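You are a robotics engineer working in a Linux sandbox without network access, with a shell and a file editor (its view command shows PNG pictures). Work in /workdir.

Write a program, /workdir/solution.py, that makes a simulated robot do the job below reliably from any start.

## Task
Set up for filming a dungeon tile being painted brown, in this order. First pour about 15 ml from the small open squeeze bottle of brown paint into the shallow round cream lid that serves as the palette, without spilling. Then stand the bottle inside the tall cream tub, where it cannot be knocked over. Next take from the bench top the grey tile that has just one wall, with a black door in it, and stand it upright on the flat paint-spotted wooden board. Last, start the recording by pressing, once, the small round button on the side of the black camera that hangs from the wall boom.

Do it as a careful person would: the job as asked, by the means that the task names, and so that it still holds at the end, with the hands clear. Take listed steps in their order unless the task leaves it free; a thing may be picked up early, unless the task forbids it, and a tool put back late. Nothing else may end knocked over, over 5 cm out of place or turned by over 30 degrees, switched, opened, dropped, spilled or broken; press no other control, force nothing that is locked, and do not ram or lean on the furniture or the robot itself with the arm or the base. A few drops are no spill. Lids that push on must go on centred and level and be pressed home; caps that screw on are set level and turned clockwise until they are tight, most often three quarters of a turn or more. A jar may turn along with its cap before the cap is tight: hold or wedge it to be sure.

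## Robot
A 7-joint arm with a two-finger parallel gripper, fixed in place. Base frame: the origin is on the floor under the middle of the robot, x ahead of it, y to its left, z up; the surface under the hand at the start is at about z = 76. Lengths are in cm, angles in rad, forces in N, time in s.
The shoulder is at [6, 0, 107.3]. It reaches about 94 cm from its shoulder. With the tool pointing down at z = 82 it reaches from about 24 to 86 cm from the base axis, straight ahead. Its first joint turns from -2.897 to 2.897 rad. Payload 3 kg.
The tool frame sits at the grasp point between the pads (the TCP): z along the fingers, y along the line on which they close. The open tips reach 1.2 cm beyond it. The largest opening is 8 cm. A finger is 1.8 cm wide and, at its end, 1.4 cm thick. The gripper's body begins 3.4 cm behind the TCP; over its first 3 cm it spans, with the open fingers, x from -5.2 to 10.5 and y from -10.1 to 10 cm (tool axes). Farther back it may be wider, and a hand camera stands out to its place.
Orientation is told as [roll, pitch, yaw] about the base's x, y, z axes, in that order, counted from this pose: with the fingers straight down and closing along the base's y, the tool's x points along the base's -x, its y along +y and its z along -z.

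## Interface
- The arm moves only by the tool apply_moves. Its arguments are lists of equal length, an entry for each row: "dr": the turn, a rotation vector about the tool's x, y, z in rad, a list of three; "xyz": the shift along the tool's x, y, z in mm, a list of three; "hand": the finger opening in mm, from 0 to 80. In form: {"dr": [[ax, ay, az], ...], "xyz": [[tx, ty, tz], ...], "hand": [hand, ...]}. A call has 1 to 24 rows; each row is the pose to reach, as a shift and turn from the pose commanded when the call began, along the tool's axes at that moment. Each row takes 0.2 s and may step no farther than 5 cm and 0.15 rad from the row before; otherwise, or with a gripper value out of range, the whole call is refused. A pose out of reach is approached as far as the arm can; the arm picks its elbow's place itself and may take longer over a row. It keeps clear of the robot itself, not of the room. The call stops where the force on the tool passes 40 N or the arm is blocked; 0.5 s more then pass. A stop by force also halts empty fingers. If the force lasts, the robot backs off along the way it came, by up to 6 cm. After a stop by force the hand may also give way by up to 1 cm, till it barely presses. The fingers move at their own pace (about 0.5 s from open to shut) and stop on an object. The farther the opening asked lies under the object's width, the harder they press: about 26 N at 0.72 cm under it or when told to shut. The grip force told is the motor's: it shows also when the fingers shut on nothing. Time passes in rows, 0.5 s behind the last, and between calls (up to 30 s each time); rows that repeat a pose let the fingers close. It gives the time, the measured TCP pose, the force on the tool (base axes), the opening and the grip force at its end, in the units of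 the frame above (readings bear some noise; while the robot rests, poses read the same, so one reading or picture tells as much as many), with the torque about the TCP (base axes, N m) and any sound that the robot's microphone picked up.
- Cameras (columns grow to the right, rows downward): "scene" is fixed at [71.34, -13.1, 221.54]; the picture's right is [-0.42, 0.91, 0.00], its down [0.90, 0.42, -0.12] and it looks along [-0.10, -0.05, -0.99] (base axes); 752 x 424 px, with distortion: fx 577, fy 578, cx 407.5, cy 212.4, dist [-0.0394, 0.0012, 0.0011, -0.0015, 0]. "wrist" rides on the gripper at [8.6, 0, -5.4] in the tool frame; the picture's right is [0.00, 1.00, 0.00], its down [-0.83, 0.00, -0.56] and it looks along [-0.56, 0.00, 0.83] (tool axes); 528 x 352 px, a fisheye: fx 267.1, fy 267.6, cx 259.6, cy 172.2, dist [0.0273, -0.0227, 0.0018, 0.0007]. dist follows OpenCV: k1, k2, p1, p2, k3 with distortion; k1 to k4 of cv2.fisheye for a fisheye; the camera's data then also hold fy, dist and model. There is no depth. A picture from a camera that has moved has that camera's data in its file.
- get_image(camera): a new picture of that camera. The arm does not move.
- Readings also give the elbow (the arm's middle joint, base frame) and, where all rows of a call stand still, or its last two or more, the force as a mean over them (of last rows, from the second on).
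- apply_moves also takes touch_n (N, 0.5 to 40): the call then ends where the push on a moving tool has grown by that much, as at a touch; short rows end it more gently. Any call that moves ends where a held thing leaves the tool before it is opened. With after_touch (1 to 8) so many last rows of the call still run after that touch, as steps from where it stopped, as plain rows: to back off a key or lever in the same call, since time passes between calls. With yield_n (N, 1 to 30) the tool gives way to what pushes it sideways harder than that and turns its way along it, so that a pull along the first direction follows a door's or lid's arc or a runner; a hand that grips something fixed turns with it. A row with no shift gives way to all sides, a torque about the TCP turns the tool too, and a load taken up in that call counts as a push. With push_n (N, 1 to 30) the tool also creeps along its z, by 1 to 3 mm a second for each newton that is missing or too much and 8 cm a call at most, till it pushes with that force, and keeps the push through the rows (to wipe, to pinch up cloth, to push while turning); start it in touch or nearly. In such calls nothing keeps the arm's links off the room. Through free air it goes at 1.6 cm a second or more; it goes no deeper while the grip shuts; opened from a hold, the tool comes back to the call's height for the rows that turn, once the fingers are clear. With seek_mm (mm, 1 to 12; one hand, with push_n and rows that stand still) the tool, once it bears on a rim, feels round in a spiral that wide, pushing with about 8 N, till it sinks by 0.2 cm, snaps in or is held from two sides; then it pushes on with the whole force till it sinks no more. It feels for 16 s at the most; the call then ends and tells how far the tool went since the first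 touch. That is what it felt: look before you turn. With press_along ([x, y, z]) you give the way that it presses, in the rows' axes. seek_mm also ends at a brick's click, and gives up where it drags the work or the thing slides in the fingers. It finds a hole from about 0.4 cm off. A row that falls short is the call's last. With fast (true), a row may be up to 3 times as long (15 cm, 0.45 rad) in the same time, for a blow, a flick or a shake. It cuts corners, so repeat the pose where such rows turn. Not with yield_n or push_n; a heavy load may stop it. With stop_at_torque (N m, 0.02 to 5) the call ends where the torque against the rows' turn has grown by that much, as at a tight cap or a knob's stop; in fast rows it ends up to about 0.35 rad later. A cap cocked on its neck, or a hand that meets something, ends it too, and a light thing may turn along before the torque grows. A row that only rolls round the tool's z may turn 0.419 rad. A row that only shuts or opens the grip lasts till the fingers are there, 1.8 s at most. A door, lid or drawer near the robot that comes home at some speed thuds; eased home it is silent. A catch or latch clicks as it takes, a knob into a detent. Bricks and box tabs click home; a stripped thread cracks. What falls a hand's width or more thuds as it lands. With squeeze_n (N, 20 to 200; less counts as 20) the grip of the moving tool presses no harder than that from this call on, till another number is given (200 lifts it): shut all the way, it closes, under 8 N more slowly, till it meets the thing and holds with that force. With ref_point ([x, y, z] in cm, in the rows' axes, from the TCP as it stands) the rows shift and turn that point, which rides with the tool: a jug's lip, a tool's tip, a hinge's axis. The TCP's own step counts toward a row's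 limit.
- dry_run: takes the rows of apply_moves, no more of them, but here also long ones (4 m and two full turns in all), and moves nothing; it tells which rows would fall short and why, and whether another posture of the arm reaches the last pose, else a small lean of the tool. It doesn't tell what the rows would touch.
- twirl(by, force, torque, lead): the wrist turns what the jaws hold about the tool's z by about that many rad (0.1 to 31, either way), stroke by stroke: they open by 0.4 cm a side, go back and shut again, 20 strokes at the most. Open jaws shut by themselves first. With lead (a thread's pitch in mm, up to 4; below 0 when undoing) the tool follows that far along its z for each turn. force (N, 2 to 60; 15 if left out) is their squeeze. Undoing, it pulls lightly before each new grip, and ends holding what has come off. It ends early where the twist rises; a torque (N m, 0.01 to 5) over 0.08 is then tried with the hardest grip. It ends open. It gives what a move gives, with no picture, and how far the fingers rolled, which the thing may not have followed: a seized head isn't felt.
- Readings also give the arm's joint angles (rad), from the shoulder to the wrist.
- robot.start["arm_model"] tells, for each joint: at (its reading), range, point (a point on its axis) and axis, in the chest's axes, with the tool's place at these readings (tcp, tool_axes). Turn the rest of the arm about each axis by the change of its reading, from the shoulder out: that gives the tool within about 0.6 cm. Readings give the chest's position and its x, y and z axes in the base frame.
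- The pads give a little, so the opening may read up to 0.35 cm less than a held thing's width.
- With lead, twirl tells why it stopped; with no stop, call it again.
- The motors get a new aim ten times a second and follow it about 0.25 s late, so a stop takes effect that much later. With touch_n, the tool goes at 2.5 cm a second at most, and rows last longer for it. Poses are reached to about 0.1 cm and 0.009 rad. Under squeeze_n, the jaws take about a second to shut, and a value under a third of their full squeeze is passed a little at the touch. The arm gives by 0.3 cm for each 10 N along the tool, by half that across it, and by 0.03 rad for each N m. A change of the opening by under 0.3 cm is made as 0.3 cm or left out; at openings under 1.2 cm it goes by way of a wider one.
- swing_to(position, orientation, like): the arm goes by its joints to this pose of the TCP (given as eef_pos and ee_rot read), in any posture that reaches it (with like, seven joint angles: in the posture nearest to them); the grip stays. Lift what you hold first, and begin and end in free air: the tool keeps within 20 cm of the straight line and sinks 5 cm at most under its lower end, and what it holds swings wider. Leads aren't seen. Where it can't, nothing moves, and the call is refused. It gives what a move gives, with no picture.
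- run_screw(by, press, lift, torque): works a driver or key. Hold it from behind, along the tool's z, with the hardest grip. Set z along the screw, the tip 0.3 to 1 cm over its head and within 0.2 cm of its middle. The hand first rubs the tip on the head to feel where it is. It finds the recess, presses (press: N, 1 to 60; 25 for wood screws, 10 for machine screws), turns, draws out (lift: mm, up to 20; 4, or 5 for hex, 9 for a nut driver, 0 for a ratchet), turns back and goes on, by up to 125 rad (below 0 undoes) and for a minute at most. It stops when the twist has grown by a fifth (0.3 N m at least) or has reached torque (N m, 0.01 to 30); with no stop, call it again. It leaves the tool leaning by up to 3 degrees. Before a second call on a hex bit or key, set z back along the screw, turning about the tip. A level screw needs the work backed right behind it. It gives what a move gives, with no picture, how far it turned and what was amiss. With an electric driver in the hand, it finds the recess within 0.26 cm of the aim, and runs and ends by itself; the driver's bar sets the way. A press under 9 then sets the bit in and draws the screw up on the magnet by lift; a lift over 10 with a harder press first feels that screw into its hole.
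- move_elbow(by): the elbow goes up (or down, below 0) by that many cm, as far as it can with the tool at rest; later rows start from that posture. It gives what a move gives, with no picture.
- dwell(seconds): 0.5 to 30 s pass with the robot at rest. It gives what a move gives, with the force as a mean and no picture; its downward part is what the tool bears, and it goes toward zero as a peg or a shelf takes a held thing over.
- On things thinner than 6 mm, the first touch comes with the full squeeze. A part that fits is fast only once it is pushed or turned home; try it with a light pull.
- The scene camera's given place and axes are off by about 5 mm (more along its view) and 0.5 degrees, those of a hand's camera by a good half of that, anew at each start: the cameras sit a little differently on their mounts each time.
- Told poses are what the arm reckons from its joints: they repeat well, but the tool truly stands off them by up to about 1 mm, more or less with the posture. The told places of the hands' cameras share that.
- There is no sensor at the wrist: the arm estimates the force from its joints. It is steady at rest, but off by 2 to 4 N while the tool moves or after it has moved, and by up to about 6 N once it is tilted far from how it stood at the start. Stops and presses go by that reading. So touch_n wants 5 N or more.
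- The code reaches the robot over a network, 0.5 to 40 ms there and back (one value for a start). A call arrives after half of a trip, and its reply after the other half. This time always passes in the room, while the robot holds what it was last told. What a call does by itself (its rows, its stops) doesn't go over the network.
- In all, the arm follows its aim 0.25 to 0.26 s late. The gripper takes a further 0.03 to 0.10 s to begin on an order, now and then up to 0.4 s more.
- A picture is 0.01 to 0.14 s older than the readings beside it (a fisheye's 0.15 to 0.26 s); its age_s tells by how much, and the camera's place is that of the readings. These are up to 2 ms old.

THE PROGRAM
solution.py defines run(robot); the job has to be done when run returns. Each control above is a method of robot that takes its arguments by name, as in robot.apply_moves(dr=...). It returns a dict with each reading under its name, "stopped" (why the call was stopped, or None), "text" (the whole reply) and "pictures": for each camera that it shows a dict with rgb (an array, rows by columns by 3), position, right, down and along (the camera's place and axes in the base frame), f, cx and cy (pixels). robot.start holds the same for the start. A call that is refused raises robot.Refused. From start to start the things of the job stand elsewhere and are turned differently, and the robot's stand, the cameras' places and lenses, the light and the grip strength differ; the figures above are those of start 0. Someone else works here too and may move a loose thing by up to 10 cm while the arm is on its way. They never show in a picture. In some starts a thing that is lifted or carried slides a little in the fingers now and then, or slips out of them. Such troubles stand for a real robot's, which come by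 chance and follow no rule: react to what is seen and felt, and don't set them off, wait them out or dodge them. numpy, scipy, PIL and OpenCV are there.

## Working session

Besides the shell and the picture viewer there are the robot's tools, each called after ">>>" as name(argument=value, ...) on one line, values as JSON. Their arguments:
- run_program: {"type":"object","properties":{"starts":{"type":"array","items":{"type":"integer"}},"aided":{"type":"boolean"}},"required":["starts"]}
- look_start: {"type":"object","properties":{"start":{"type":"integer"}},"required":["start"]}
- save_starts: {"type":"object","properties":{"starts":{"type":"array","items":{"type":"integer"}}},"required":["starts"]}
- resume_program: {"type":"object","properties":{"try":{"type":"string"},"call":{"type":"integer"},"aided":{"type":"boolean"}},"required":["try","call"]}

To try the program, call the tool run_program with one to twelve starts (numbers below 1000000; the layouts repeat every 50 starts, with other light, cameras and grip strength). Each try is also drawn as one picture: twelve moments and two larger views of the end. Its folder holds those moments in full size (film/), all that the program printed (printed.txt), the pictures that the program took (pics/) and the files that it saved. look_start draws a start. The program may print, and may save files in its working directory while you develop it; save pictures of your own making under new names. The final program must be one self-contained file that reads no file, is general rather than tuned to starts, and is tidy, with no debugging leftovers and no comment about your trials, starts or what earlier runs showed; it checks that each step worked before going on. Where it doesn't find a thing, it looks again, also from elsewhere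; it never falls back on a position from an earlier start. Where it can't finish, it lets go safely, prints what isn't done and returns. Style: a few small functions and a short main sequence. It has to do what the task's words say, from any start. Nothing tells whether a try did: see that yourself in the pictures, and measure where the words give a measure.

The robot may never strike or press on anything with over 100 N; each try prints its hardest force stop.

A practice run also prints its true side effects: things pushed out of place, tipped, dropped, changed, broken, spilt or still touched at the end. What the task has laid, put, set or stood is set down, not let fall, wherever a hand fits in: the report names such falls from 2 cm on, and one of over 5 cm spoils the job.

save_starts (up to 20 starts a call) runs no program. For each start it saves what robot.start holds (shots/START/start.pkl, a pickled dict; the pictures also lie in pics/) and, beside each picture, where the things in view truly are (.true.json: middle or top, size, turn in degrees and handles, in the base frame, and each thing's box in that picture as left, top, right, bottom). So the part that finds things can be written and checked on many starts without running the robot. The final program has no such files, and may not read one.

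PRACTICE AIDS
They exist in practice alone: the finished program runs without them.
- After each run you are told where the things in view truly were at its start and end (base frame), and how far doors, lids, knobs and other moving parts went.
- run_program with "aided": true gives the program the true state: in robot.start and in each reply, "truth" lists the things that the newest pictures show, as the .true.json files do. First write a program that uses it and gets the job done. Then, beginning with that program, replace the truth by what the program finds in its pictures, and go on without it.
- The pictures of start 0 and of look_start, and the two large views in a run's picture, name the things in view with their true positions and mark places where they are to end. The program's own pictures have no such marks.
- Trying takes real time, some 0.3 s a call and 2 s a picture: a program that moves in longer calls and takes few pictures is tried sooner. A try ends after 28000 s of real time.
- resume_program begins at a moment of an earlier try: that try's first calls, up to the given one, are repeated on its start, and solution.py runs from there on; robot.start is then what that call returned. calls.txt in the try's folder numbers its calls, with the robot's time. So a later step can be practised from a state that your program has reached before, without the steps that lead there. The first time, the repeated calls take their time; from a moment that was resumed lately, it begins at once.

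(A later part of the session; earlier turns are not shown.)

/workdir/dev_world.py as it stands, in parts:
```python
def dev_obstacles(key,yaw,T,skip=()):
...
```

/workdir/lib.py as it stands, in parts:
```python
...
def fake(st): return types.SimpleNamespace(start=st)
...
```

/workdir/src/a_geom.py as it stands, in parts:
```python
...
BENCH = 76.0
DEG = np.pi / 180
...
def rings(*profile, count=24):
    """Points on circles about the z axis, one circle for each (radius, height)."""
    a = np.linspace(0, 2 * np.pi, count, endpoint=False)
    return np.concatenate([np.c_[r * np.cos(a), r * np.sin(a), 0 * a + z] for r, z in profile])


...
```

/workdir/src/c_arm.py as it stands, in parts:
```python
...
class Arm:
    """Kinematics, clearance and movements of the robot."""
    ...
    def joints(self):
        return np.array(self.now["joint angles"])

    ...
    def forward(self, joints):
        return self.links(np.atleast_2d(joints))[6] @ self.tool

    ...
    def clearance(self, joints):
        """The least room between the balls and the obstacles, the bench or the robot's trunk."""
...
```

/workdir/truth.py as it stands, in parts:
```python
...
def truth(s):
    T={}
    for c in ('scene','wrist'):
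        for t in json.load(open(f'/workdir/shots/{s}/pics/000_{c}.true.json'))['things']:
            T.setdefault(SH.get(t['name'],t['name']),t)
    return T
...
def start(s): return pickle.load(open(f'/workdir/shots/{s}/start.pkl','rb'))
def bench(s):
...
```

```bash
cd /workdir && cat src/c_arm.py && cat dev_world.py lib.py truth.py
```

```text
# ---------------------------------------------------------------- the arm

# Balls (x, y, z, radius) round the links, from the shoulder with all joints at zero ...
LINK_BALLS = {
    2: [(0, 0, 14, 7), (2, 0, 23, 7), (8.2, 4, 31.6, 7.5), (8.2, -4, 31.6, 7.5)],
    3: [(1, 0, 41, 7)],
    4: [(0, 0, 47, 6), (0, 4, 52, 5.5), (0, 7.5, 57, 4), (0, 8.5, 63, 4), (0, 5.5, 70, 6)],
    5: [(0, 0, 70, 5.5), (-8.8, 0, 66.5, 5.5), (-8.8, 0, 72, 5)],
}
# ... and round the hand and its camera, in the tool frame.
HAND_BALLS = [(0, y, z, 2.9) for y in (-8, -4, 0, 4, 8) for z in (-5.7, -9)] + [
    (-3.2, 0, -7, 3), (9.4, 0, -6.8, 2.5), (5.5, 0, -8.5, 1.6), (0, 0, -14, 5),
    (0, -6.5, -13.5, 3.2)]
REST = np.array([0, -0.3, 0, 2.0, 0, 1.4, -0.7])


class Arm:
    """Kinematics, clearance and movements of the robot."""

    def __init__(self, robot):
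        self.robot, self.now = robot, robot.start
        model = robot.start["arm_model"]
        chest = shift(*robot.start["chest position"])
        self.low, self.high = np.array(model["range"]).T
        self.axes, self.points = np.array(model["axis"]), apply(chest, model["point"])
        self.axes /= np.linalg.norm(self.axes, axis=1, keepdims=True)
        self.zero = np.array(model["at"])
        self.tool = chest @ shift(*model["tcp"])
        self.tool[:3, :3] = Rotation.from_matrix(np.transpose(model["tool_axes"])).as_matrix()
        straight = np.linalg.inv(self.links(np.zeros((1, 7)))[:, 0]) @ shift(*self.points[1])
        self.balls = [(j, apply(straight[j], np.array(b)[:, :3]), np.array(b)[:, 3])
                      for j, b in LINK_BALLS.items()]
        wrist = robot.start["pictures"]["wrist"]
        self.eye = apply(np.linalg.inv(self.pose), wrist["position"])
        self.sight = self.pose[:3, :3].T @ wrist["along"]
        self.opening = 8.0
        self.load = np.zeros((0, 4))
        self.keep_up = None
        self.obstacles = cKDTree([[0, 0, 0]])

    @property
    def joints(self):
        return np.array(self.now["joint angles"])

    @property
    def pose(self):
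        pose = shift(*self.now["eef_pos"])
        pose[:3, :3] = Rotation.from_euler("xyz", self.now["ee_rot"]).as_matrix()
        return pose @ DOWN

    def links(self, joints):
        """For each joint and posture, how the link behind it has moved since the start."""
        moved = np.tile(np.eye(4), (7, len(joints), 1, 1))
        for j, (axis, point) in enumerate(zip(self.axes, self.points)):
            cross = np.cross(np.eye(3), axis)
            angle = (joints[:, j] - self.zero[j])[:, None, None]
            spin = np.eye(3) + np.sin(angle) * cross + (1 - np.cos(angle)) * (cross @ cross)
            moved[j, :, :3, :3], moved[j, :, :3, 3] = spin, point - spin @ point
            if j:
                moved[j] = moved[j - 1] @ moved[j]
        return moved

    def forward(self, joints):
        return self.links(np.atleast_2d(joints))[6] @ self.tool

    def solve(self, poses, joints, rounds):
        """Least-change inverse kinematics; gives the postures and which of them are there."""
        for _ in range(rounds):
            links = self.links(joints)
            tool = links[6] @ self.tool
            axes = np.einsum("jnab,jb->nja", links[:, :, :3, :3], self.axes)
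            points = np.einsum("jnab,jb->nja", links[:, :, :3], np.c_[self.points, np.ones(7)])
            rates = np.concatenate([np.cross(axes, tool[:, None, :3, 3] - points) / 30, axes], 2)
            spin = Rotation.from_matrix(poses[:, :3, :3] @ tool[:, :3, :3].swapaxes(1, 2))
            error = np.c_[(poses - tool)[:, :3, 3] / 30, spin.as_rotvec()]
            damped = rates.swapaxes(1, 2) @ rates + 5e-4 * np.eye(6)
            step = (rates @ np.linalg.solve(damped, error[..., None]))[..., 0]
            step /= np.maximum(1, abs(step).max(1, keepdims=True) / 0.4)
            joints = np.clip(joints + step, self.low + 0.05, self.high - 0.05)
        return joints, np.linalg.norm(error, axis=1) < 4e-3

    def body(self, joints):
        """The balls round arm, hand and load: their centres for each posture, and their radii."""
        links = self.links(joints)
        fingers = [(0, side * (self.opening / 2 + y), z, r) for side in (-1, 1)
                   for y, z, r in ((0.7, 0.2, 1.1), (1.4, -2.2, 1.3))]
        hand = np.concatenate([HAND_BALLS, fingers, self.load])
        balls = self.balls + [(6, apply(self.tool, hand[:, :3]), hand[:, 3])]
        centres = [c @ links[j, :, :3, :3].swapaxes(1, 2) + links[j, :, None, :3, 3] for j, c, _ in balls]
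        return np.concatenate(centres, 1), np.concatenate([r for _, _, r in balls])

    def clearance(self, joints):
        """The least room between the balls and the obstacles, the bench or the robot's trunk."""
        centres, radii = self.body(joints)
        room = np.minimum(self.obstacles.query(centres, distance_upper_bound=12)[0], 12)
        room = np.minimum(room, centres[..., 2] - BENCH + 1)
        trunk = centres[:, 10:] - self.points[1]
        trunk[..., 2] = np.maximum(trunk[..., 2] - 10, 0)
        room[:, 10:] = np.minimum(room[:, 10:], np.linalg.norm(trunk, axis=2) - 12)
        return (room - radii).min(1)

    def rate(self, ways, joints, enough):
        """Follows ways of poses from these postures; gives their least room and their strain."""
        room, strain = np.full(len(ways), float(enough)), np.zeros(len(ways))
        joints, alive = joints.copy(), np.arange(len(ways))
        for step in range(ways.shape[1]):
            new, there = self.solve(ways[alive, step], joints[alive], 5)
            there &= abs(new - joints[alive]).max(1) < 0.7
            joints[alive] = new
            slack = np.minimum(new - self.low, self.high - new).min(1)
            slack = np.minimum(slack, new[:, 3] - 0.45)
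            strain[alive] = np.maximum(strain[alive], np.maximum(0, 0.3 - slack) * 10)
            room[alive] = np.where(there & (slack > 0.08), np.minimum(room[alive], self.clearance(new)), -99)
            alive = alive[room[alive] > -1]
            if not len(alive):
                break
        return room, strain

    def plan(self, ways, costs=0.0, need=0.5, enough=3.0, tries=4):
        """Ranks ways (lists of poses) by room, ease and cost; gives (number, first posture)s."""
        ways = np.array(ways)
        number = np.tile(np.arange(len(ways)), tries)
        seeds = np.tile(REST, (len(number), 1))
        seeds[:, 0] = np.arctan2(ways[number, 0, 1, 3], ways[number, 0, 0, 3])
        seeds += RANDOM.normal(size=seeds.shape) * [0.3, 0.3, 0.4, 0.3, 0.8, 0.5, 1.3]
        seeds[:len(ways)] = self.joints
        joints, there = self.solve(ways[number, 0], seeds, 25)
        number, joints = number[there], joints[there]
        if not len(number):
            return []
        room, strain = self.rate(ways[number], joints, enough)
        cost = ((costs + np.zeros(len(ways)))[number] - room + strain + 0.3 * abs(joints[:, 2])
                + 0.25 * np.linalg.norm(joints - self.joints, axis=1))
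        self.last_plan = room, strain, cost
        return [(number[k], joints[k]) for k in np.argsort(cost) if room[k] >= need]

    def spare(self, joints):
        """Clearance, but none where the load would lean too far."""
        room = self.clearance(joints)
        if self.keep_up is not None:
            up = self.forward(joints)[:, 2, :3] @ self.keep_up
            room[up < np.cos(50 * DEG)] = -99
        return room

    def route(self, goal, margin=3.0):
        """Postures that lead clear of everything to goal (a lazy road map), or None."""
        ends = np.array([self.joints, goal])
        spread = np.array([0.5, 0.4, 0.4, 0.4, 0.6, 0.5, 0.8]) * RANDOM.uniform(0.15, 1, (2500, 1))
        nodes = ends[0] + RANDOM.uniform(-0.1, 1.1, (2500, 1)).clip(0, 1) * (goal - ends[0])
        nodes = np.clip(nodes + RANDOM.normal(size=nodes.shape) * spread, self.low + 0.1, self.high - 0.1)
        nodes = np.r_[ends, nodes[self.spare(nodes) > margin + 1][:250]]
        length = np.linalg.norm((nodes[:, None] - nodes) * [2, 2, 1.5, 1.5, 1, 1, 0.7], axis=2)
        cost, checked = length + 0.15 * length ** 2 + 0.3, set()
        cost[0, 1] = cost[1, 0] = length[0, 1] + 0.01
        tight = np.minimum(self.clearance(ends) - 0.3, margin)
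        for _ in range(400):
            before, path = dijkstra(cost, indices=1, return_predecessors=True)[1], [0]
            while path[-1] > 1 or len(path) == 1:
                path.append(before[path[-1]])
            if path[-1] < 0:
                return None
            for a, b in set(zip(path, path[1:])) - checked:
                part = np.linspace(0, 1, int(length[a, b] / 0.06) + 3)
                need = np.interp(part, [0, 1], [tight[k] if k < 2 else margin for k in (a, b)])
                need = np.minimum(margin, need + np.minimum(part, 1 - part) * length[a, b] * 2)
                if (self.spare(nodes[a] + part[:, None] * (nodes[b] - nodes[a])) < need).any():
                    cost[a, b] = cost[b, a] = np.inf
                else:
                    checked.add((a, b))
            if checked >= set(zip(path, path[1:])):
                return nodes[path]
        return None

    def swing(self, joints):
        pose = self.forward(joints)[0]
        angles = Rotation.from_matrix((pose @ DOWN)[:3, :3]).as_euler("xyz")
        self.now = self.robot.swing_to(position=pose[:3, 3].tolist(), orientation=angles.tolist(),
                                       like=joints.tolist())
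        if self.now["stopped"]:
            raise Trouble("the arm was stopped on its way: " + self.now["stopped"])

    def go(self, ways, costs=0.0, **options):
        """Takes the arm to the first pose of the best of these ways and gives its number."""
        for number, joints in self.plan(ways, costs, **options)[:6]:
            path = self.route(joints)
            if path is not None:
                for a, b in zip(path, path[1:]):
                    for posture in np.linspace(a, b, int(abs(b - a).max() / 0.7) + 2)[1:]:
                        self.swing(posture)
                return number
        raise Trouble("no clear way for the arm")

    def move(self, *goals, step=2.5, swivel=0.1, rest=1, **options):
        """Moves the tool straight through these poses; tells why it was stopped, if so."""
        rows = [self.pose]
        for goal in goals:
            distance, angle = apart(rows[-1], goal)
            rows += list(between(rows[-1], goal, int(max(distance / step, angle / swivel)) + 1))
        rows = rows[1:] + rows[-1:] * rest
        for k in range(0, len(rows), 24):
            steps = np.linalg.inv(self.pose) @ rows[k:k + 24]
            self.now = self.robot.apply_moves(
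                dr=Rotation.from_matrix(steps[:, :3, :3]).as_rotvec().tolist(),
                xyz=(steps[:, :3, 3] * 10).tolist(), hand=[self.opening * 10] * len(steps), **options)
            if self.now["stopped"]:
                break
        return self.now["stopped"]

    def gaze(self, target, heading, dip, distance, aside=0.0):
        """The tool pose at which the hand camera looks down at target, turned aside by so much."""
        lean = np.pi / 2 - dip - np.arccos(self.sight[2])
        eye = shift(*target) @ turn("z", heading) @ turn("y", dip) @ shift(-distance)
        return shift(*eye[:3, 3]) @ leaning(heading + aside, lean) @ shift(*-self.eye)

    def view(self, picture):
        centres, radii = self.body(self.joints[None])
        return View(picture, np.c_[centres[0], radii])

    def look(self, camera="wrist"):
        return self.view(self.robot.get_image(camera=camera)["pictures"][camera])

def dev_obstacles(key,yaw,T,skip=()):
    F=standing([key[0],key[1],yaw],0)
    def cyl(x,y,r,h,z0=76): return rings(*[(r*k,z) for z in np.arange(z0,z0+h+.01,h/np.ceil(h/1.2)) for k in (1,)],(r/2,z0+h),count=max(12,int(r*5)))+[x,y,0]
    def rod(a,b,r): return np.concatenate([rings((r,0),count=8)+p for p in np.linspace(a,b,40)])
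    P=[rod([1,-2.4,105],[4.9,-4,146],2),rod([4.9,-4,143],[64,-5,154],2),
       apply(turn('z',np.radians(19)),box(np.linspace(-6.5,3.8,8),np.linspace(-5.6,1,6),np.linspace(100,105.5,5))),
       cyl(21.5,-4,4,9),cyl(5,-8,3.6,6),cyl(8,-27,2,13),cyl(14,26,1,4),cyl(42,34,3,22),cyl(32,-31,6,28),box(np.arange(-25,10,2.),[-48],np.arange(76,106,2.))]
    P=[apply(F,p) for p in P]
    for n,(r,h) in dict(bottle=(1.6,10.1),lid=(2.9,1.8),tub=(3.7,8),tile=(3.5,5.9)).items():
        if n not in skip: P.append(cyl(*T[n]['centre'][:2],r,h))
    return cKDTree(np.concatenate(P))
SH={'earth stone paint bottle':'bottle','palette lid':'lid','cream mixing tub':'tub','single doorway tile':'tile','drying board':'board','overhead camera record key':'key','overhead camera':'cam'}
def dev_truth(r): return {SH.get(t['name'],t['name']):t for t in r['truth']}
def dev_bench(T):
    q=np.pi/4
    if 'key' in T:
        a=T['key']['axis']; y=np.round((np.arctan2(a[1],a[0])-np.arctan2(-.94,.33))/q)*q
        return np.array(T['key']['centre']),y
    a=T['cam']['axis']; y=np.round((np.arctan2(a[1],a[0])-np.arctan2(-.31,-.9))/q)*q
    return np.array(T['cam']['centre'])+apply(turn('z',y),[1.7,2.9,0.8]),y
import glob,types,pickle,json,time,sys
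for f in sorted(glob.glob('/workdir/src/[a-y]_*.py')): exec(compile(open(f).read(),f,'exec'))
from truth import truth,bench,start,rz,SH
import vis
def fake(st): return types.SimpleNamespace(start=st)
def draw(view,name,place,im=None,z=BENCH,col=(255,0,255)):
    im=view.camera['rgb'].copy() if im is None else im
    for c,p in SHAPES[name]: cv2.polylines(im,[view.outline(apply(standing(place,z),p))],True,col,1,cv2.LINE_AA,4)
    return im
def wrap(a,p=360): return (a+p/2)%p-p/2
def true_place(s,n):
    if n=='camera':
        b=bench(s)
        if b is None: return None
        y=b[1]+np.arctan2(-.94,.33); return np.array([*(b[0]-rz(y)@BUTTON)[:2],y])
    t=truth(s)[n]; return np.array([*t['centre'][:2],t['yaw']*DEG])
import pickle,json,numpy as np,os
from vis import *
SH={'earth stone paint bottle':'bottle','palette lid':'lid','cream mixing tub':'tub','single doorway tile':'tile','drying board':'board','overhead camera record key':'key','overhead camera':'cam'}
def truth(s):
    T={}
    for c in ('scene','wrist'):
        for t in json.load(open(f'/workdir/shots/{s}/pics/000_{c}.true.json'))['things']:
            T.setdefault(SH.get(t['name'],t['name']),t)
    return T
def rz(a): return np.array([[np.cos(a),-np.sin(a),0],[np.sin(a),np.cos(a),0],[0,0,1]])
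def start(s): return pickle.load(open(f'/workdir/shots/{s}/start.pkl','rb'))
def bench(s):
    "key xy (z=0), yaw"
    if os.path.exists('/workdir/bench.json'):
        B=json.load(open('/workdir/bench.json'))
        if str(s) in B: return np.array(B[str(s)][:2]+[0]),B[str(s)][2]
    T=truth(s); q=np.pi/4
    if 'key' in T:
        a=T['key']['axis']; y=np.round((np.arctan2(a[1],a[0])-np.arctan2(-.94,.33))/q)*q
        return np.array(T['key']['centre'])*[1,1,0],y
    if 'cam' in T:
        a=T['cam']['axis']; y=np.round((np.arctan2(a[1],a[0])-np.arctan2(-.31,-.9))/q)*q
        y=(y+np.pi)%(2*np.pi)-np.pi
        return (np.array(T['cam']['centre'])+rz(y)@[1.7,2.9,0])*[1,1,0],y
```

View /workdir/start0/pics/000_scene.png

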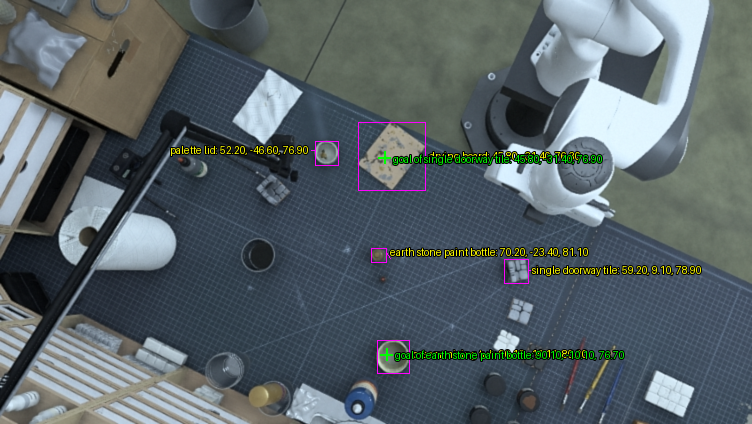

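```bash
cd /workdir && cat ex8.py vis.py mont.py t1.py t2.py; ls runs; cat shots/0/pics/000_scene.true.json | head -c 2500
```

```text
import pickle,time
def run(robot):
    arm=Arm(robot); log=[]; T=dev_truth(robot.start); key,yaw=dev_bench(T)
    def snap(n,c='wrist'):
        r=robot.get_image(camera=c); log.append((n,arm.now,r))
    s=robot.start['pictures']['scene']
    mid=s['position']+s['along']*(BENCH-s['position'][2])/s['along'][2]
    az=np.arctan2(mid[1],mid[0])
    p=arm.pose; p[:2,3]*=32/np.linalg.norm(p[:2,3]); p[2,3]=124
    arm.move(p,step=4)
    for d in sorted((-0.7,0.7),key=lambda d:abs(az+d-arm.joints[0])):
        q=np.array([az+d,-0.85,0,2.3,0,1.45,1.4*d]); arm.swing(q); snap('s','scene'); snap('w')
    arm.obstacles=dev_obstacles(key,yaw,T)
    hs=np.arange(0,360,20)*DEG
    try:
        for n,h in (('board',0),('lid',1),('tile',2.5),('tub',4),('bottle',5)):
            c=[*T[n]['centre'][:2],BENCH+h]
            C=list(product(hs,(50,65),(26,32)))
            arm.go([[arm.gaze(c,h,e*DEG,d)] for h,e,d in C],[(e-50)/30+(d-26)/6 for h,e,d in C],need=2); snap(n)
        b=T['bottle']['centre']; G=shift(0,0,7.5)@leaning(0,45*DEG)
        arm.obstacles=dev_obstacles(key,yaw,T,['bottle'])
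        ways=[[standing([b[0],b[1],h])@shift(-d*.9,0,d*.45)@G for d in (10,7,4,0)] for h in hs]
        k=arm.go(ways); snap('pregrasp')
        arm.obstacles=dev_obstacles(key,yaw,T)
        h0=yaw+np.arctan2(-.94,.33)
        C=list(product((-30,-15,0,15,30),(0,15,30),(20,)))
        arm.go([[arm.gaze(key,h0+h*DEG,e*DEG,d)] for h,e,d in C],[abs(h)/15+abs(e-10)/20 for h,e,d in C],need=2); snap('key')
    except Trouble as e: print(e)
    pickle.dump((robot.start,log),open('log.pkl','wb'))
import numpy as np, cv2, json, pickle
def load(png):
    p=json.load(open(png[:-4]+'.json'))
    p={k:(np.array(v,float) if isinstance(v,list) else v) for k,v in p.items()}
    p['rgb']=cv2.imread(png)[...,::-1].copy()
    return p
def project(pic,P):
    P=np.asarray(P,float)
    q=(P-pic['position'])@np.array([pic['right'],pic['down'],pic['along']]).T
    x,y,z=q[...,0],q[...,1],q[...,2]; k=pic['dist']
    if pic['model']=='fisheye':
        r=np.hypot(x,y)+1e-9; t=np.arctan2(r,z); t2=t*t
        s=t*(1+t2*(k[0]+t2*(k[1]+t2*(k[2]+t2*k[3]))))/r
        u,v=x*s,y*s
    else:
        x,y=x/z,y/z; r2=x*x+y*y; s=1+r2*(k[0]+r2*(k[1]+r2*k[4]))
        u=x*s+2*k[2]*x*y+k[3]*(r2+2*x*x); v=y*s+k[2]*(r2+2*y*y)+2*k[3]*x*y
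    return np.stack([pic['f']*u+pic['cx'],pic['fy']*v+pic['cy']],-1)
def plane(pic,o,eu,ev,ur,vr,res):
    u=np.arange(ur[0],ur[1],res); v=np.arange(vr[1],vr[0],-res)
    P=np.asarray(o)+u[None,:,None]*np.asarray(eu)+v[:,None,None]*np.asarray(ev)
    m=project(pic,P).astype(np.float32)
    return cv2.remap(pic['rgb'],m[...,0],m[...,1],cv2.INTER_CUBIC)
def grid(im,ur,vr,res,step=1):
    im=np.ascontiguousarray(im)
    for u in np.arange(np.ceil(ur[0]/step)*step,ur[1],step):
        x=int(round((u-ur[0])/res)); cv2.line(im,(x,0),(x,8),(255,255,0),1); cv2.putText(im,'%g'%u,(x-4,20),0,0.35,(255,255,0))
    for v in np.arange(np.ceil(vr[0]/step)*step,vr[1],step):
        y=int(round((vr[1]-v)/res)); cv2.line(im,(0,y),(8,y),(255,255,0),1); cv2.putText(im,'%g'%v,(10,y+4),0,0.35,(255,255,0))
    return im
def save(f,im): cv2.imwrite(f,np.ascontiguousarray(im[...,::-1]))
def side(pic,c,ur,vr,res):
    d=np.asarray(c)-pic['position']; d[2]=0; d/=np.linalg.norm(d)
    return grid(plane(pic,c,[d[1],-d[0],0],[0,0,1],ur,vr,res),ur,vr,res)
def rays(pic,uv):
    K=np.array([[pic['f'],0,pic['cx']],[0,pic['fy'],pic['cy']],[0,0,1.]]); uv=np.asarray(uv,float).reshape(-1,1,2)
    n=(cv2.fisheye.undistortPoints if pic['model']=='fisheye' else cv2.undistortPoints)(uv,K,np.asarray(pic['dist'],float))[:,0]
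    d=np.c_[n,np.ones(len(n))]@np.array([pic['right'],pic['down'],pic['along']])
    return d/np.linalg.norm(d,axis=1)[:,None]
def tri(obs):
    A=0;b=0
    for p,uv in obs:
        d=rays(p,uv)[0]; M=np.eye(3)-np.outer(d,d); A=A+M; b=b+M@p['position']
    return np.linalg.solve(A,b)
import sys,cv2,numpy as np
def mont(ims,cols,out):
    h=max(i.shape[0] for i in ims); w=max(i.shape[1] for i in ims)
    rows=(len(ims)+cols-1)//cols
    M=np.zeros((rows*h,cols*w,3),np.uint8)
    for k,i in enumerate(ims):
        M[k//cols*h:k//cols*h+i.shape[0],k%cols*w:k%cols*w+i.shape[1]]=i
    cv2.imwrite(out,M)
if __name__=='__main__':
    out,cols,sc=sys.argv[1],int(sys.argv[2]),float(sys.argv[3])
    ims=[]
    for f in sys.argv[4:]:
        i=cv2.imread(f); i=cv2.resize(i,None,fx=sc,fy=sc,interpolation=cv2.INTER_CUBIC if sc>1 else cv2.INTER_AREA)
        cv2.putText(i,f[-32:],(5,14),0,0.45,(0,255,255),1); ims.append(i)
    mont(ims,cols,out)
from lib import *
names=sys.argv[1].split(',')
for s in eval(sys.argv[2]):
    st=start(s); arm=Arm(fake(st)); V=[arm.view(st['pictures'][c]) for c in ('scene','wrist')]
    mid=V[0].eye+V[0].axes[2]*(BENCH-V[0].eye[2])/V[0].axes[2,2]; o=f'{s:2d}'
    for n in names:
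        t0=time.time(); F=find(n,V,mid,70); tp=true_place(s,n)
        if not F: o+=f' | {n} none'; continue
        q,p=F[0]; e=np.linalg.norm(p[:2]-tp[:2]) if tp is not None else -1
        o+=f" | {n} {q:.2f}/{F[1][0] if len(F)>1 else -1:.2f} e{e:.1f}{'!!' if e>2.5 else ''}"
        if n not in ROUND: o+=f" y{wrap((p[2]-(tp[2] if tp is not None else 0))/DEG,180 if n=='board' else 360):.0f}"
    print(o,flush=True)
from lib import *
from mont import mont
ims=[]
def crop(v,name,pl,z,half=60,sc=3,cls=None):
    uv=v.project([pl[0],pl[1],z]).round().astype(int)
    im=cv2.copyMakeBorder(v.camera['rgb'],200,200,200,200,0)[max(0,uv[1]+200-half):uv[1]+200+half,max(0,uv[0]+200-half):uv[0]+200+half]
    m=cv2.copyMakeBorder(((v.shows(cls)+1)*127).astype(np.uint8),200,200,200,200,0)[max(0,uv[1]+200-half):uv[1]+200+half,max(0,uv[0]+200-half):uv[0]+200+half]
    if im.shape[:2]!=(2*half,2*half): return []
    out=[]
    for i in (im,np.dstack([m]*3)):
        i=cv2.resize(i,None,fx=sc,fy=sc,interpolation=cv2.INTER_CUBIC)
        for c,p in SHAPES[name]:
            o=((v.outline(apply(standing(pl),p))/16-uv+half+0.5)*sc*16).astype(np.int32); cv2.polylines(i,[o],True,(255,0,255),1,cv2.LINE_AA,4)
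        out.append(i[...,::-1])
    return out
if __name__=='__main__':
    for s in (1,2,5,7):
        st=start(s); arm=Arm(fake(st))
        for c in ('scene','wrist'):
            v=arm.view(st['pictures'][c]); ims+=crop(v,'camera',true_place(s,'camera'),105,80,2.4,'black')
    mont(ims,4,'v/a.png')
002_start1
004_start0
005_start0
006_start0
007_start24
008_start24
009_start24
010_start24
011_start20
011_start35
012_start1
012_start12
012_start13
012_start2
012_start20
012_start23
012_start27
012_start35
012_start39
012_start5
012_start6
012_start7
{"time_s": 0.0, "things": [{"name": "earth stone paint bottle", "centre": [70.2, -23.4, 81.1], "size": [3.2, 3.2, 10.1], "yaw": -121.0, "tilt": 0, "foot_top_z": [76.0, 86.1], "box": [371, 248, 386, 262]}, {"name": "palette lid", "centre": [52.2, -46.6, 76.9], "size": [5.8, 5.8, 1.8], "yaw": -87.0, "tilt": 0, "foot_top_z": [76.0, 77.7], "box": [315, 141, 338, 165]}, {"name": "cream mixing tub", "centre": [90.1, -10.1, 80.0], "size": [7.4, 7.2, 8.0], "yaw": 88.0, "tilt": 0, "foot_top_z": [76.0, 84.0], "box": [377, 340, 409, 373]}, {"name": "single doorway tile", "centre": [59.2, 9.1, 78.9], "size": [5.1, 5.1, 5.9], "yaw": -145.0, "tilt": 0, "foot_top_z": [76.0, 81.9], "box": [504, 259, 528, 283]}, {"name": "drying board", "centre": [45.8, -31.4, 76.3], "size": [14.0, 11.0, 0.6], "yaw": -12.0, "tilt": 0, "foot_top_z": [76.0, 76.6], "box": [358, 122, 425, 190]}, {"name": "overhead camera record key", "centre": [61.3, -46.1, 103.5], "handles": [[61.2, -45.9, 103.5]], "moves": "slides", "axis": [0.33, -0.94, 0.0], "now": -0.0, "shut_open": [0.0, 0.2]}]}
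```

```bash
cd /workdir && python3 mont.py v/a.png 2 1 shots/{2,5,12,20,27,39}/pics/000_scene.png; cat m6.py | head -30; ls runs/012_start6/pics
```

```text
import sys,pickle
from vis import *
log={n:(r,p['pictures']['wrist']) for n,r,p in pickle.load(open(sys.argv[1]+'/log.pkl','rb'))}
c=np.array([56.5,41.5,77.8])
ims=[]
for n in ('L0','L1','v88','v60','v45','v30'):
    p=log[n][1]; d=c-p['position']; print(n,d.round(2)); d[2]=0; d=np.cross([0,0,1],p['right']); d/=np.linalg.norm(d)
    ims.append(grid(plane(p,c,[d[1],-d[0],0],d,(-3.5,3.5),(-3.5,3.5),0.014),(-3.5,3.5),(-3.5,3.5),0.014))
save('v/a.png',np.vstack([np.hstack(ims[:3]),np.hstack(ims[3:])]))
000_scene.json
000_scene.png
000_wrist.json
000_wrist.png
003_scene.json
003_scene.png
004_wrist.json
004_wrist.png
006_scene.json
006_scene.png
007_wrist.json
007_wrist.png
010_wrist.json
010_wrist.png
014_wrist.json
014_wrist.png
017_wrist.json
017_wrist.png
021_wrist.json
021_wrist.png
023_wrist.json
023_wrist.png
028_wrist.json
028_wrist.png
034_wrist.json
034_wrist.png
```

View /workdir/v/a.png

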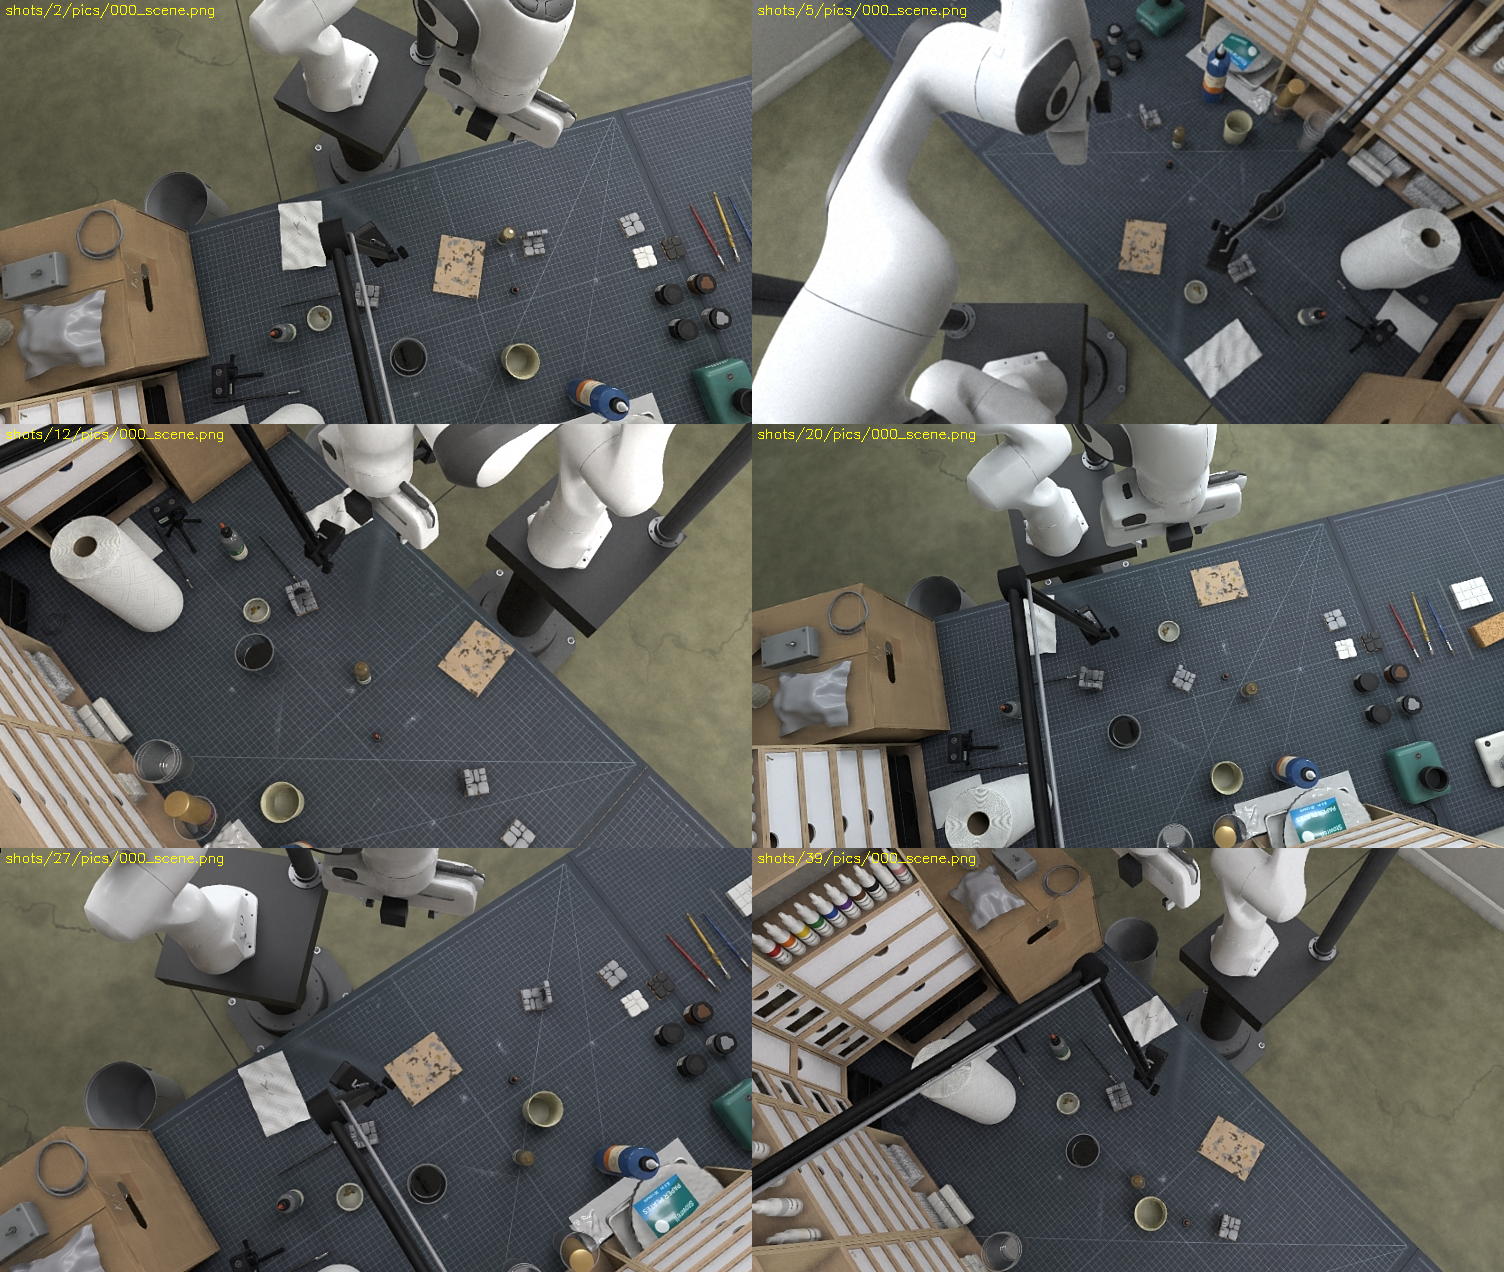

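```bash
cd /workdir && python3 mont.py v/a.png 3 1 runs/012_start6/pics/0{00,04,07,10,14,17,21,28,34}_wrist.png; cat runs/012_start2/printed.txt | tail -8; cat runs/012_start2/calls.txt
```

```text
                                   like=joints.tolist())
                                   ^^^^^^^^^^^^^^^^^^^^^
           ~~~~~~~~~~~~^^
Refused: it found no way there; nothing moved
1 1.7 s apply_moves
```

View /workdir/v/a.png

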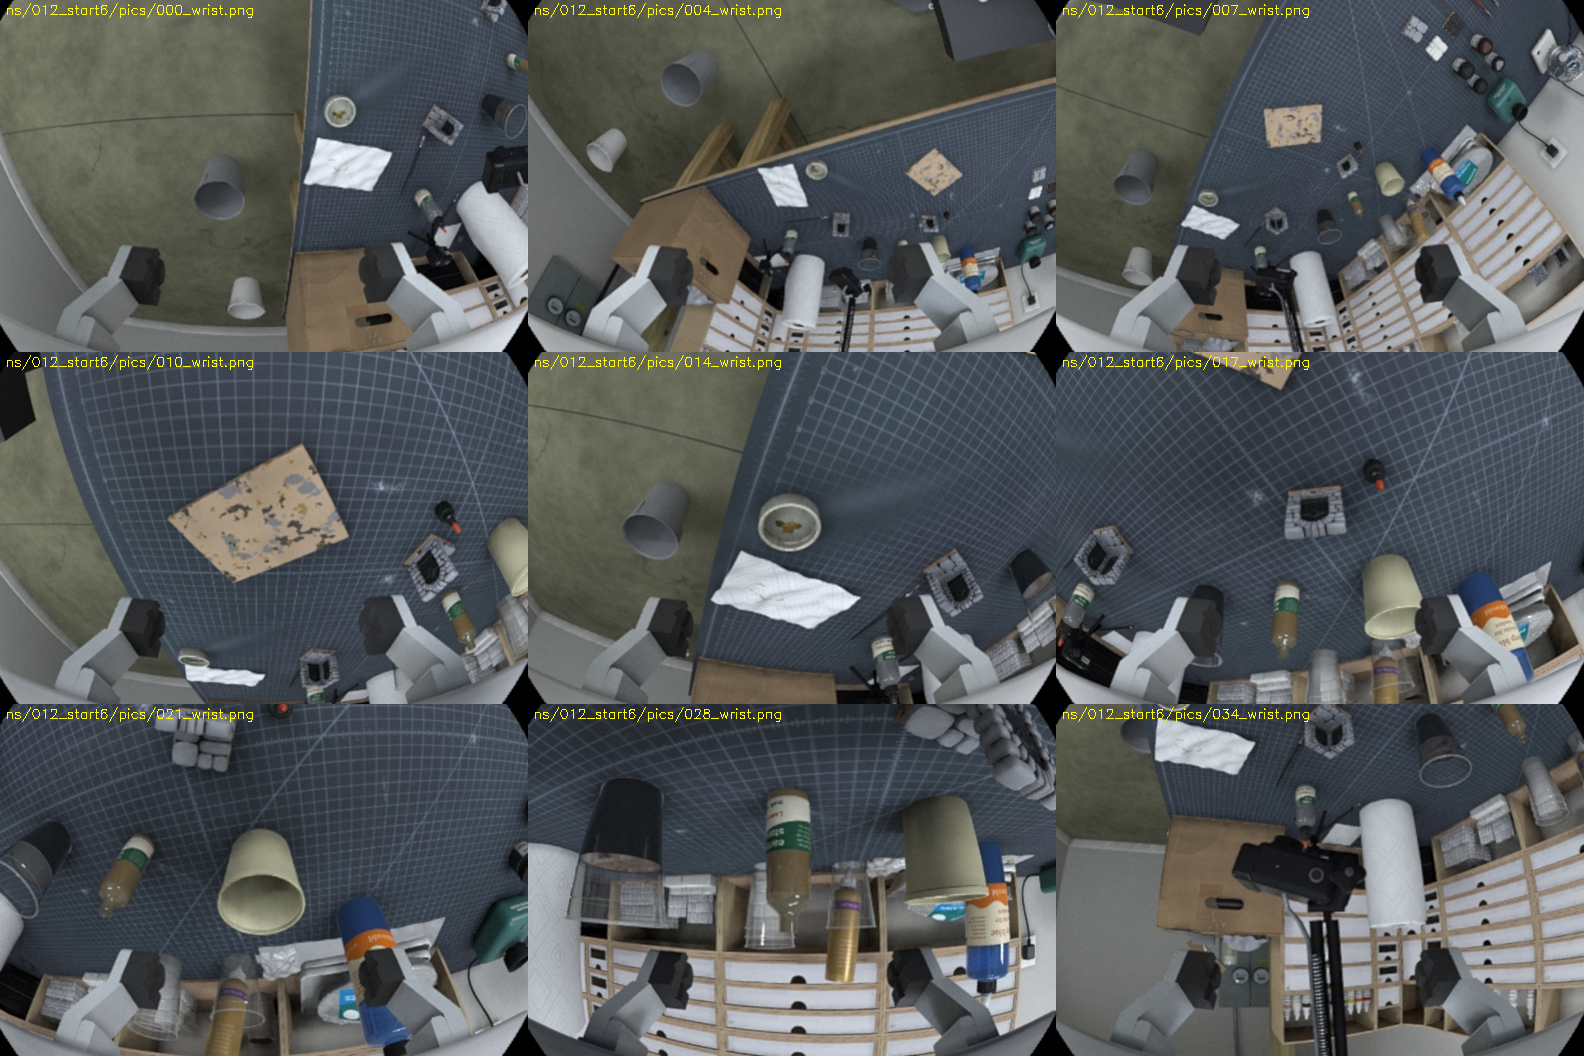

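```bash
cd /workdir && export OMP_NUM_THREADS=1 OPENBLAS_NUM_THREADS=1 && cat > t3.py <<'E'
from lib import *
exec(open('dev_world.py').read())
post=np.concatenate([rings((3,z),count=12) for z in np.arange(74,200,1.5)])+[-15.3,17.1,0]
for s in range(40):
    st=start(s); arm=Arm(fake(st)); b=bench(s); T=truth(s)
    sc=st['pictures']['scene']; mid=sc['position']+sc['along']*(BENCH-sc['position'][2])/sc['along'][2]
    az=np.arctan2(mid[1],mid[0]-6)
    if b is None: print(s,'no bench',az.round(2)); continue
    ob=dev_obstacles(b[0],b[1],T,skip=['bottle','lid','tub','tile'])
    arm.obstacles=ob
    c0=arm.clearance(arm.joints[None])[0]
    o=f'{s:2d} yaw{b[1]/DEG:4.0f} az {az:5.2f} key r{np.hypot(b[0][0]-6,b[0][1]):3.0f} a{np.arctan2(b[0][1],b[0][0]-6):5.2f} q {arm.joints.round(1)} c0 {c0:.1f}'
    Q=np.array([0,-0.65,0,2.35,0,1.2,0])
    Qs=np.array([Q+[a,0,0,0,0,0,0] for a in np.linspace(az-0.9,az+0.9,15)])
    Qf=np.linspace(arm.joints,Q+[arm.joints[0],0,0,0,0,0,0],10)
    o+=f' fold {arm.clearance(Qf).min():.1f} sweep {arm.clearance(Qs).min():.1f}'
    arm.obstacles=cKDTree(post); o+=f' post {arm.clearance(Qs).min():.1f}'
    print(o)
p=arm.forward(Q)[0]; print(p.round(2))
E
python3 t3.py
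```

```text
 0 yaw   0 az -0.38 key r 72 a-0.69 q [ 0.  -0.4  0.   2.1  0.   1.4  0. ] c0 4.5 fold 4.5 sweep 4.5 post 3.6
 1 yaw  90 az  1.31 key r 75 a 1.08 q [ 1.3 -0.1  0.1  1.8  0.   1.5  1.4] c0 4.5 fold 4.5 sweep 4.5 post -4.3
 2 yaw  45 az  1.02 key r 52 a 0.85 q [ 1.2 -0.3  0.   2.   0.   1.5  1.3] c0 4.5 fold 4.5 sweep 4.5 post -0.1
3 no bench 0.32
4 no bench 0.46
 5 yaw  45 az  1.00 key r 52 a 0.65 q [ 1.2 -0.2  0.   1.8  0.   1.5  1.2] c0 4.5 fold 4.5 sweep 4.5 post 0.1
 6 yaw  90 az  0.89 key r 72 a 0.90 q [ 0.5 -0.2  0.   2.   0.   1.3  0.5] c0 4.5 fold 4.5 sweep 4.5 post 1.7
 7 yaw  45 az  0.41 key r 71 a 0.15 q [ 0.3 -0.4  0.   2.2  0.   1.3  0.4] c0 4.5 fold 4.5 sweep 4.5 post 3.6
 8 yaw  45 az  0.70 key r 55 a 0.47 q [ 1.1 -0.2  0.1  1.8  0.   1.6  1.1] c0 4.5 fold 4.5 sweep 4.5 post 4.1
 9 yaw  45 az  0.24 key r 71 a 0.15 q [ 0.4 -0.5  0.1  2.2  0.   1.4  0.5] c0 4.5 fold 4.5 sweep 4.5 post 3.6
10 yaw  45 az  0.34 key r 65 a 0.28 q [ 0.  -0.7  0.   2.5  0.   1.4  0.1] c0 4.5 fold 4.5 sweep 4.5 post 3.7
11 yaw  45 az  0.47 key r 59 a 0.31 q [ 0.  -0.7  0.1  2.2  0.1  1.6  0.1] c0 4.5 fold 4.5 sweep 4.5 post 3.7
12 yaw   0 az -0.20 key r 55 a-0.40 q [-0.3 -0.3 -0.   2.1 -0.   1.3 -0.3] c0 4.5 fold 4.5 sweep 4.5 post 3.7
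13 yaw  45 az  0.45 key r 67 a 0.11 q [ 0.5 -0.6  0.1  2.3  0.   1.4  0.5] c0 4.5 fold 4.5 sweep 4.5 post 3.7
14 no bench 1.05
15 no bench 0.87
16 yaw  45 az  0.29 key r 71 a 0.15 q [ 0.  -0.7  0.   2.3  0.   1.5  0. ] c0 4.5 fold 4.5 sweep 4.5 post 3.7
17 yaw  45 az  0.59 key r 65 a 0.28 q [ 0.8 -0.5  0.   2.2  0.   1.4  0.8] c0 4.5 fold 4.5 sweep 4.5 post 3.7
18 no bench 0.32
19 yaw  45 az  0.87 key r 55 a 0.47 q [ 0.7 -0.5  0.1  2.3  0.   1.4  0.7] c0 4.5 fold 4.5 sweep 4.5 post 2.0
20 yaw   0 az  0.52 key r 41 a 0.22 q [ 0.5 -0.4  0.1  2.   0.   1.6  0.6] c0 4.5 fold 4.2 sweep -2.4 post 3.7
21 yaw   0 az -0.39 key r 58 a-0.80 q [ 0.1 -0.2 -0.5  2.  -0.1  1.4 -0.4] c0 4.5 fold 4.5 sweep 4.5 post 3.7
22 no bench 0.92
23 yaw  45 az  0.21 key r 78 a 0.14 q [-0.  -0.3 -0.   2.  -0.   1.4 -0. ] c0 4.5 fold 4.5 sweep 4.5 post 3.7
24 yaw  45 az  0.97 key r 55 a 0.47 q [ 0.3 -0.6  0.1  2.2  0.   1.5  0.4] c0 4.5 fold 4.5 sweep 4.5 post 0.5
25 no bench 1.08
26 yaw  45 az  0.48 key r 74 a 0.10 q [ 0.  -0.7 -0.   2.4 -0.   1.5  0. ] c0 4.5 fold 4.5 sweep 4.5 post 3.6
27 yaw  45 az  1.22 key r 54 a 1.03 q [ 1.2 -0.3  0.3  2.   0.1  1.4  1.4] c0 4.5 fold 4.5 sweep 4.5 post -4.6
28 no bench 0.57
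29 yaw   0 az -0.71 key r 72 a-0.69 q [-1.  -0.5 -0.   2.3 -0.   1.4 -1. ] c0 4.5 fold 4.5 sweep 4.5 post 3.7
30 yaw  90 az  0.93 key r 72 a 0.90 q [ 0.6 -0.4  0.   2.1  0.   1.4  0.6] c0 4.5 fold 4.5 sweep 4.5 post 1.0
31 yaw  45 az  0.59 key r 61 a 0.42 q [ 1.1 -0.3  0.   2.1  0.   1.4  1.1] c0 4.5 fold 4.5 sweep 4.5 post 3.7
32 no bench 0.62
33 yaw  45 az  0.70 key r 55 a 0.47 q [-0.1 -0.3 -0.   1.9 -0.   1.5 -0.2] c0 4.5 fold 4.5 sweep 4.5 post 4.1
34 yaw  45 az  1.09 key r 54 a 1.03 q [ 1.2 -0.6  0.4  2.1  0.2  1.6  1.6] c0 4.5 fold 4.5 sweep 4.5 post -1.4
35 yaw -45 az -1.54 key r 76 a-1.51 q [-1.1 -0.3 -0.   1.9 -0.   1.6 -1.1] c0 4.5 fold 4.5 sweep 4.5 post 3.7
36 yaw  45 az  0.36 key r 59 a 0.31 q [ 0.1 -0.2  0.   2.   0.   1.3  0.1] c0 4.5 fold 4.5 sweep 4.5 post 3.7
37 no bench 0.53
38 no bench 0.83
39 yaw   0 az  0.22 key r 54 a 0.36 q [ 0.  -0.7 -0.   2.2 -0.   1.7 -0. ] c0 4.5 fold 4.5 sweep 4.5 post 3.7
[[-9.7000e-01  0.0000e+00  2.4000e-01  4.6080e+01]
 [ 0.0000e+00  1.0000e+00 -0.0000e+00  1.0000e-02]
 [-2.4000e-01 -0.0000e+00 -9.7000e-01  1.2271e+02]
 [ 0.0000e+00  0.0000e+00  0.0000e+00  1.0000e+00]]
```

```bash
cd /workdir && export OMP_NUM_THREADS=1 OPENBLAS_NUM_THREADS=1 && cat > t3.py <<'E'
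from lib import *
exec(open('dev_world.py').read())
post=np.concatenate([rings((3,z),count=12) for z in np.arange(74,200,1.5)])+[-15.3,17.1,0]
s=20
st=start(s); arm=Arm(fake(st)); b=bench(s); T=truth(s)
print(np.array(st['arm_model']['range']).round(2).tolist())
ob=dev_obstacles(b[0],b[1],T,skip=['bottle','lid','tub','tile'])
for q2,q4 in product((-0.5,-0.6,-0.7,-0.8),(2.3,2.45,2.6,2.75)):
    Q=np.array([0,q2,0,q4,0,np.pi-q2-q4,0]); p=arm.forward(Q)[0]
    A=np.arange(-2.6,2.6,0.05); Qs=np.array([Q+[a,0,0,0,0,0,0] for a in A])
    arm.obstacles=ob; c=arm.clearance(Qs).min()
    arm.obstacles=cKDTree(post); pc=arm.clearance(Qs)
    print(q2,q4,p[:3,3].round(0),f'boom {c:.1f} post at -0.7: {pc[abs(A+0.7)<0.4].min():.1f}, upto',A[(A>0)&(pc<2)].min().round(2))
E
python3 t3.py
```

```text
[[-2.86, 2.86], [-1.73, 1.73], [-2.86, 2.86], [0.1, 3.04], [-2.86, 2.86], [-0.58, 3.12], [-3.65, 2.08]]
-0.5 2.3 [ 46.  -0. 118.] boom -2.8 post at -0.7: 4.5, upto 1.8
-0.5 2.45 [ 46.  -0. 112.] boom -2.8 post at -0.7: 4.5, upto 1.8
-0.5 2.6 [ 44.  -0. 106.] boom -2.3 post at -0.7: 4.5, upto 1.8
-0.5 2.75 [ 42.  -0. 101.] boom -2.1 post at -0.7: 4.5, upto 1.8
-0.6 2.3 [ 43.  -0. 121.] boom -1.2 post at -0.7: 4.5, upto 1.8
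-0.6 2.45 [ 43.  -0. 115.] boom -1.8 post at -0.7: 4.5, upto 1.8
-0.6 2.6 [ 42.  -0. 109.] boom -1.5 post at -0.7: 4.5, upto 1.8
-0.6 2.75 [ 40.  -0. 103.] boom -1.0 post at -0.7: 4.5, upto 1.8
-0.7 2.3 [ 39.  -0. 123.] boom 2.5 post at -0.7: 2.2, upto 1.85
-0.7 2.45 [ 40.  -0. 117.] boom 1.3 post at -0.7: 2.2, upto 1.85
-0.7 2.6 [ 40.  -0. 111.] boom 1.1 post at -0.7: 2.2, upto 1.85
-0.7 2.75 [ 39.  -0. 106.] boom 0.7 post at -0.7: 2.2, upto 1.85
-0.8 2.3 [ 36.  -0. 125.] boom 4.5 post at -0.7: -0.5, upto 1.85
-0.8 2.45 [ 37.  -0. 120.] boom 4.5 post at -0.7: -0.5, upto 1.85
-0.8 2.6 [ 37.  -0. 114.] boom 3.9 post at -0.7: -0.5, upto 1.85
-0.8 2.75 [ 37.  -0. 108.] boom 3.3 post at -0.7: -0.5, upto 1.85
```

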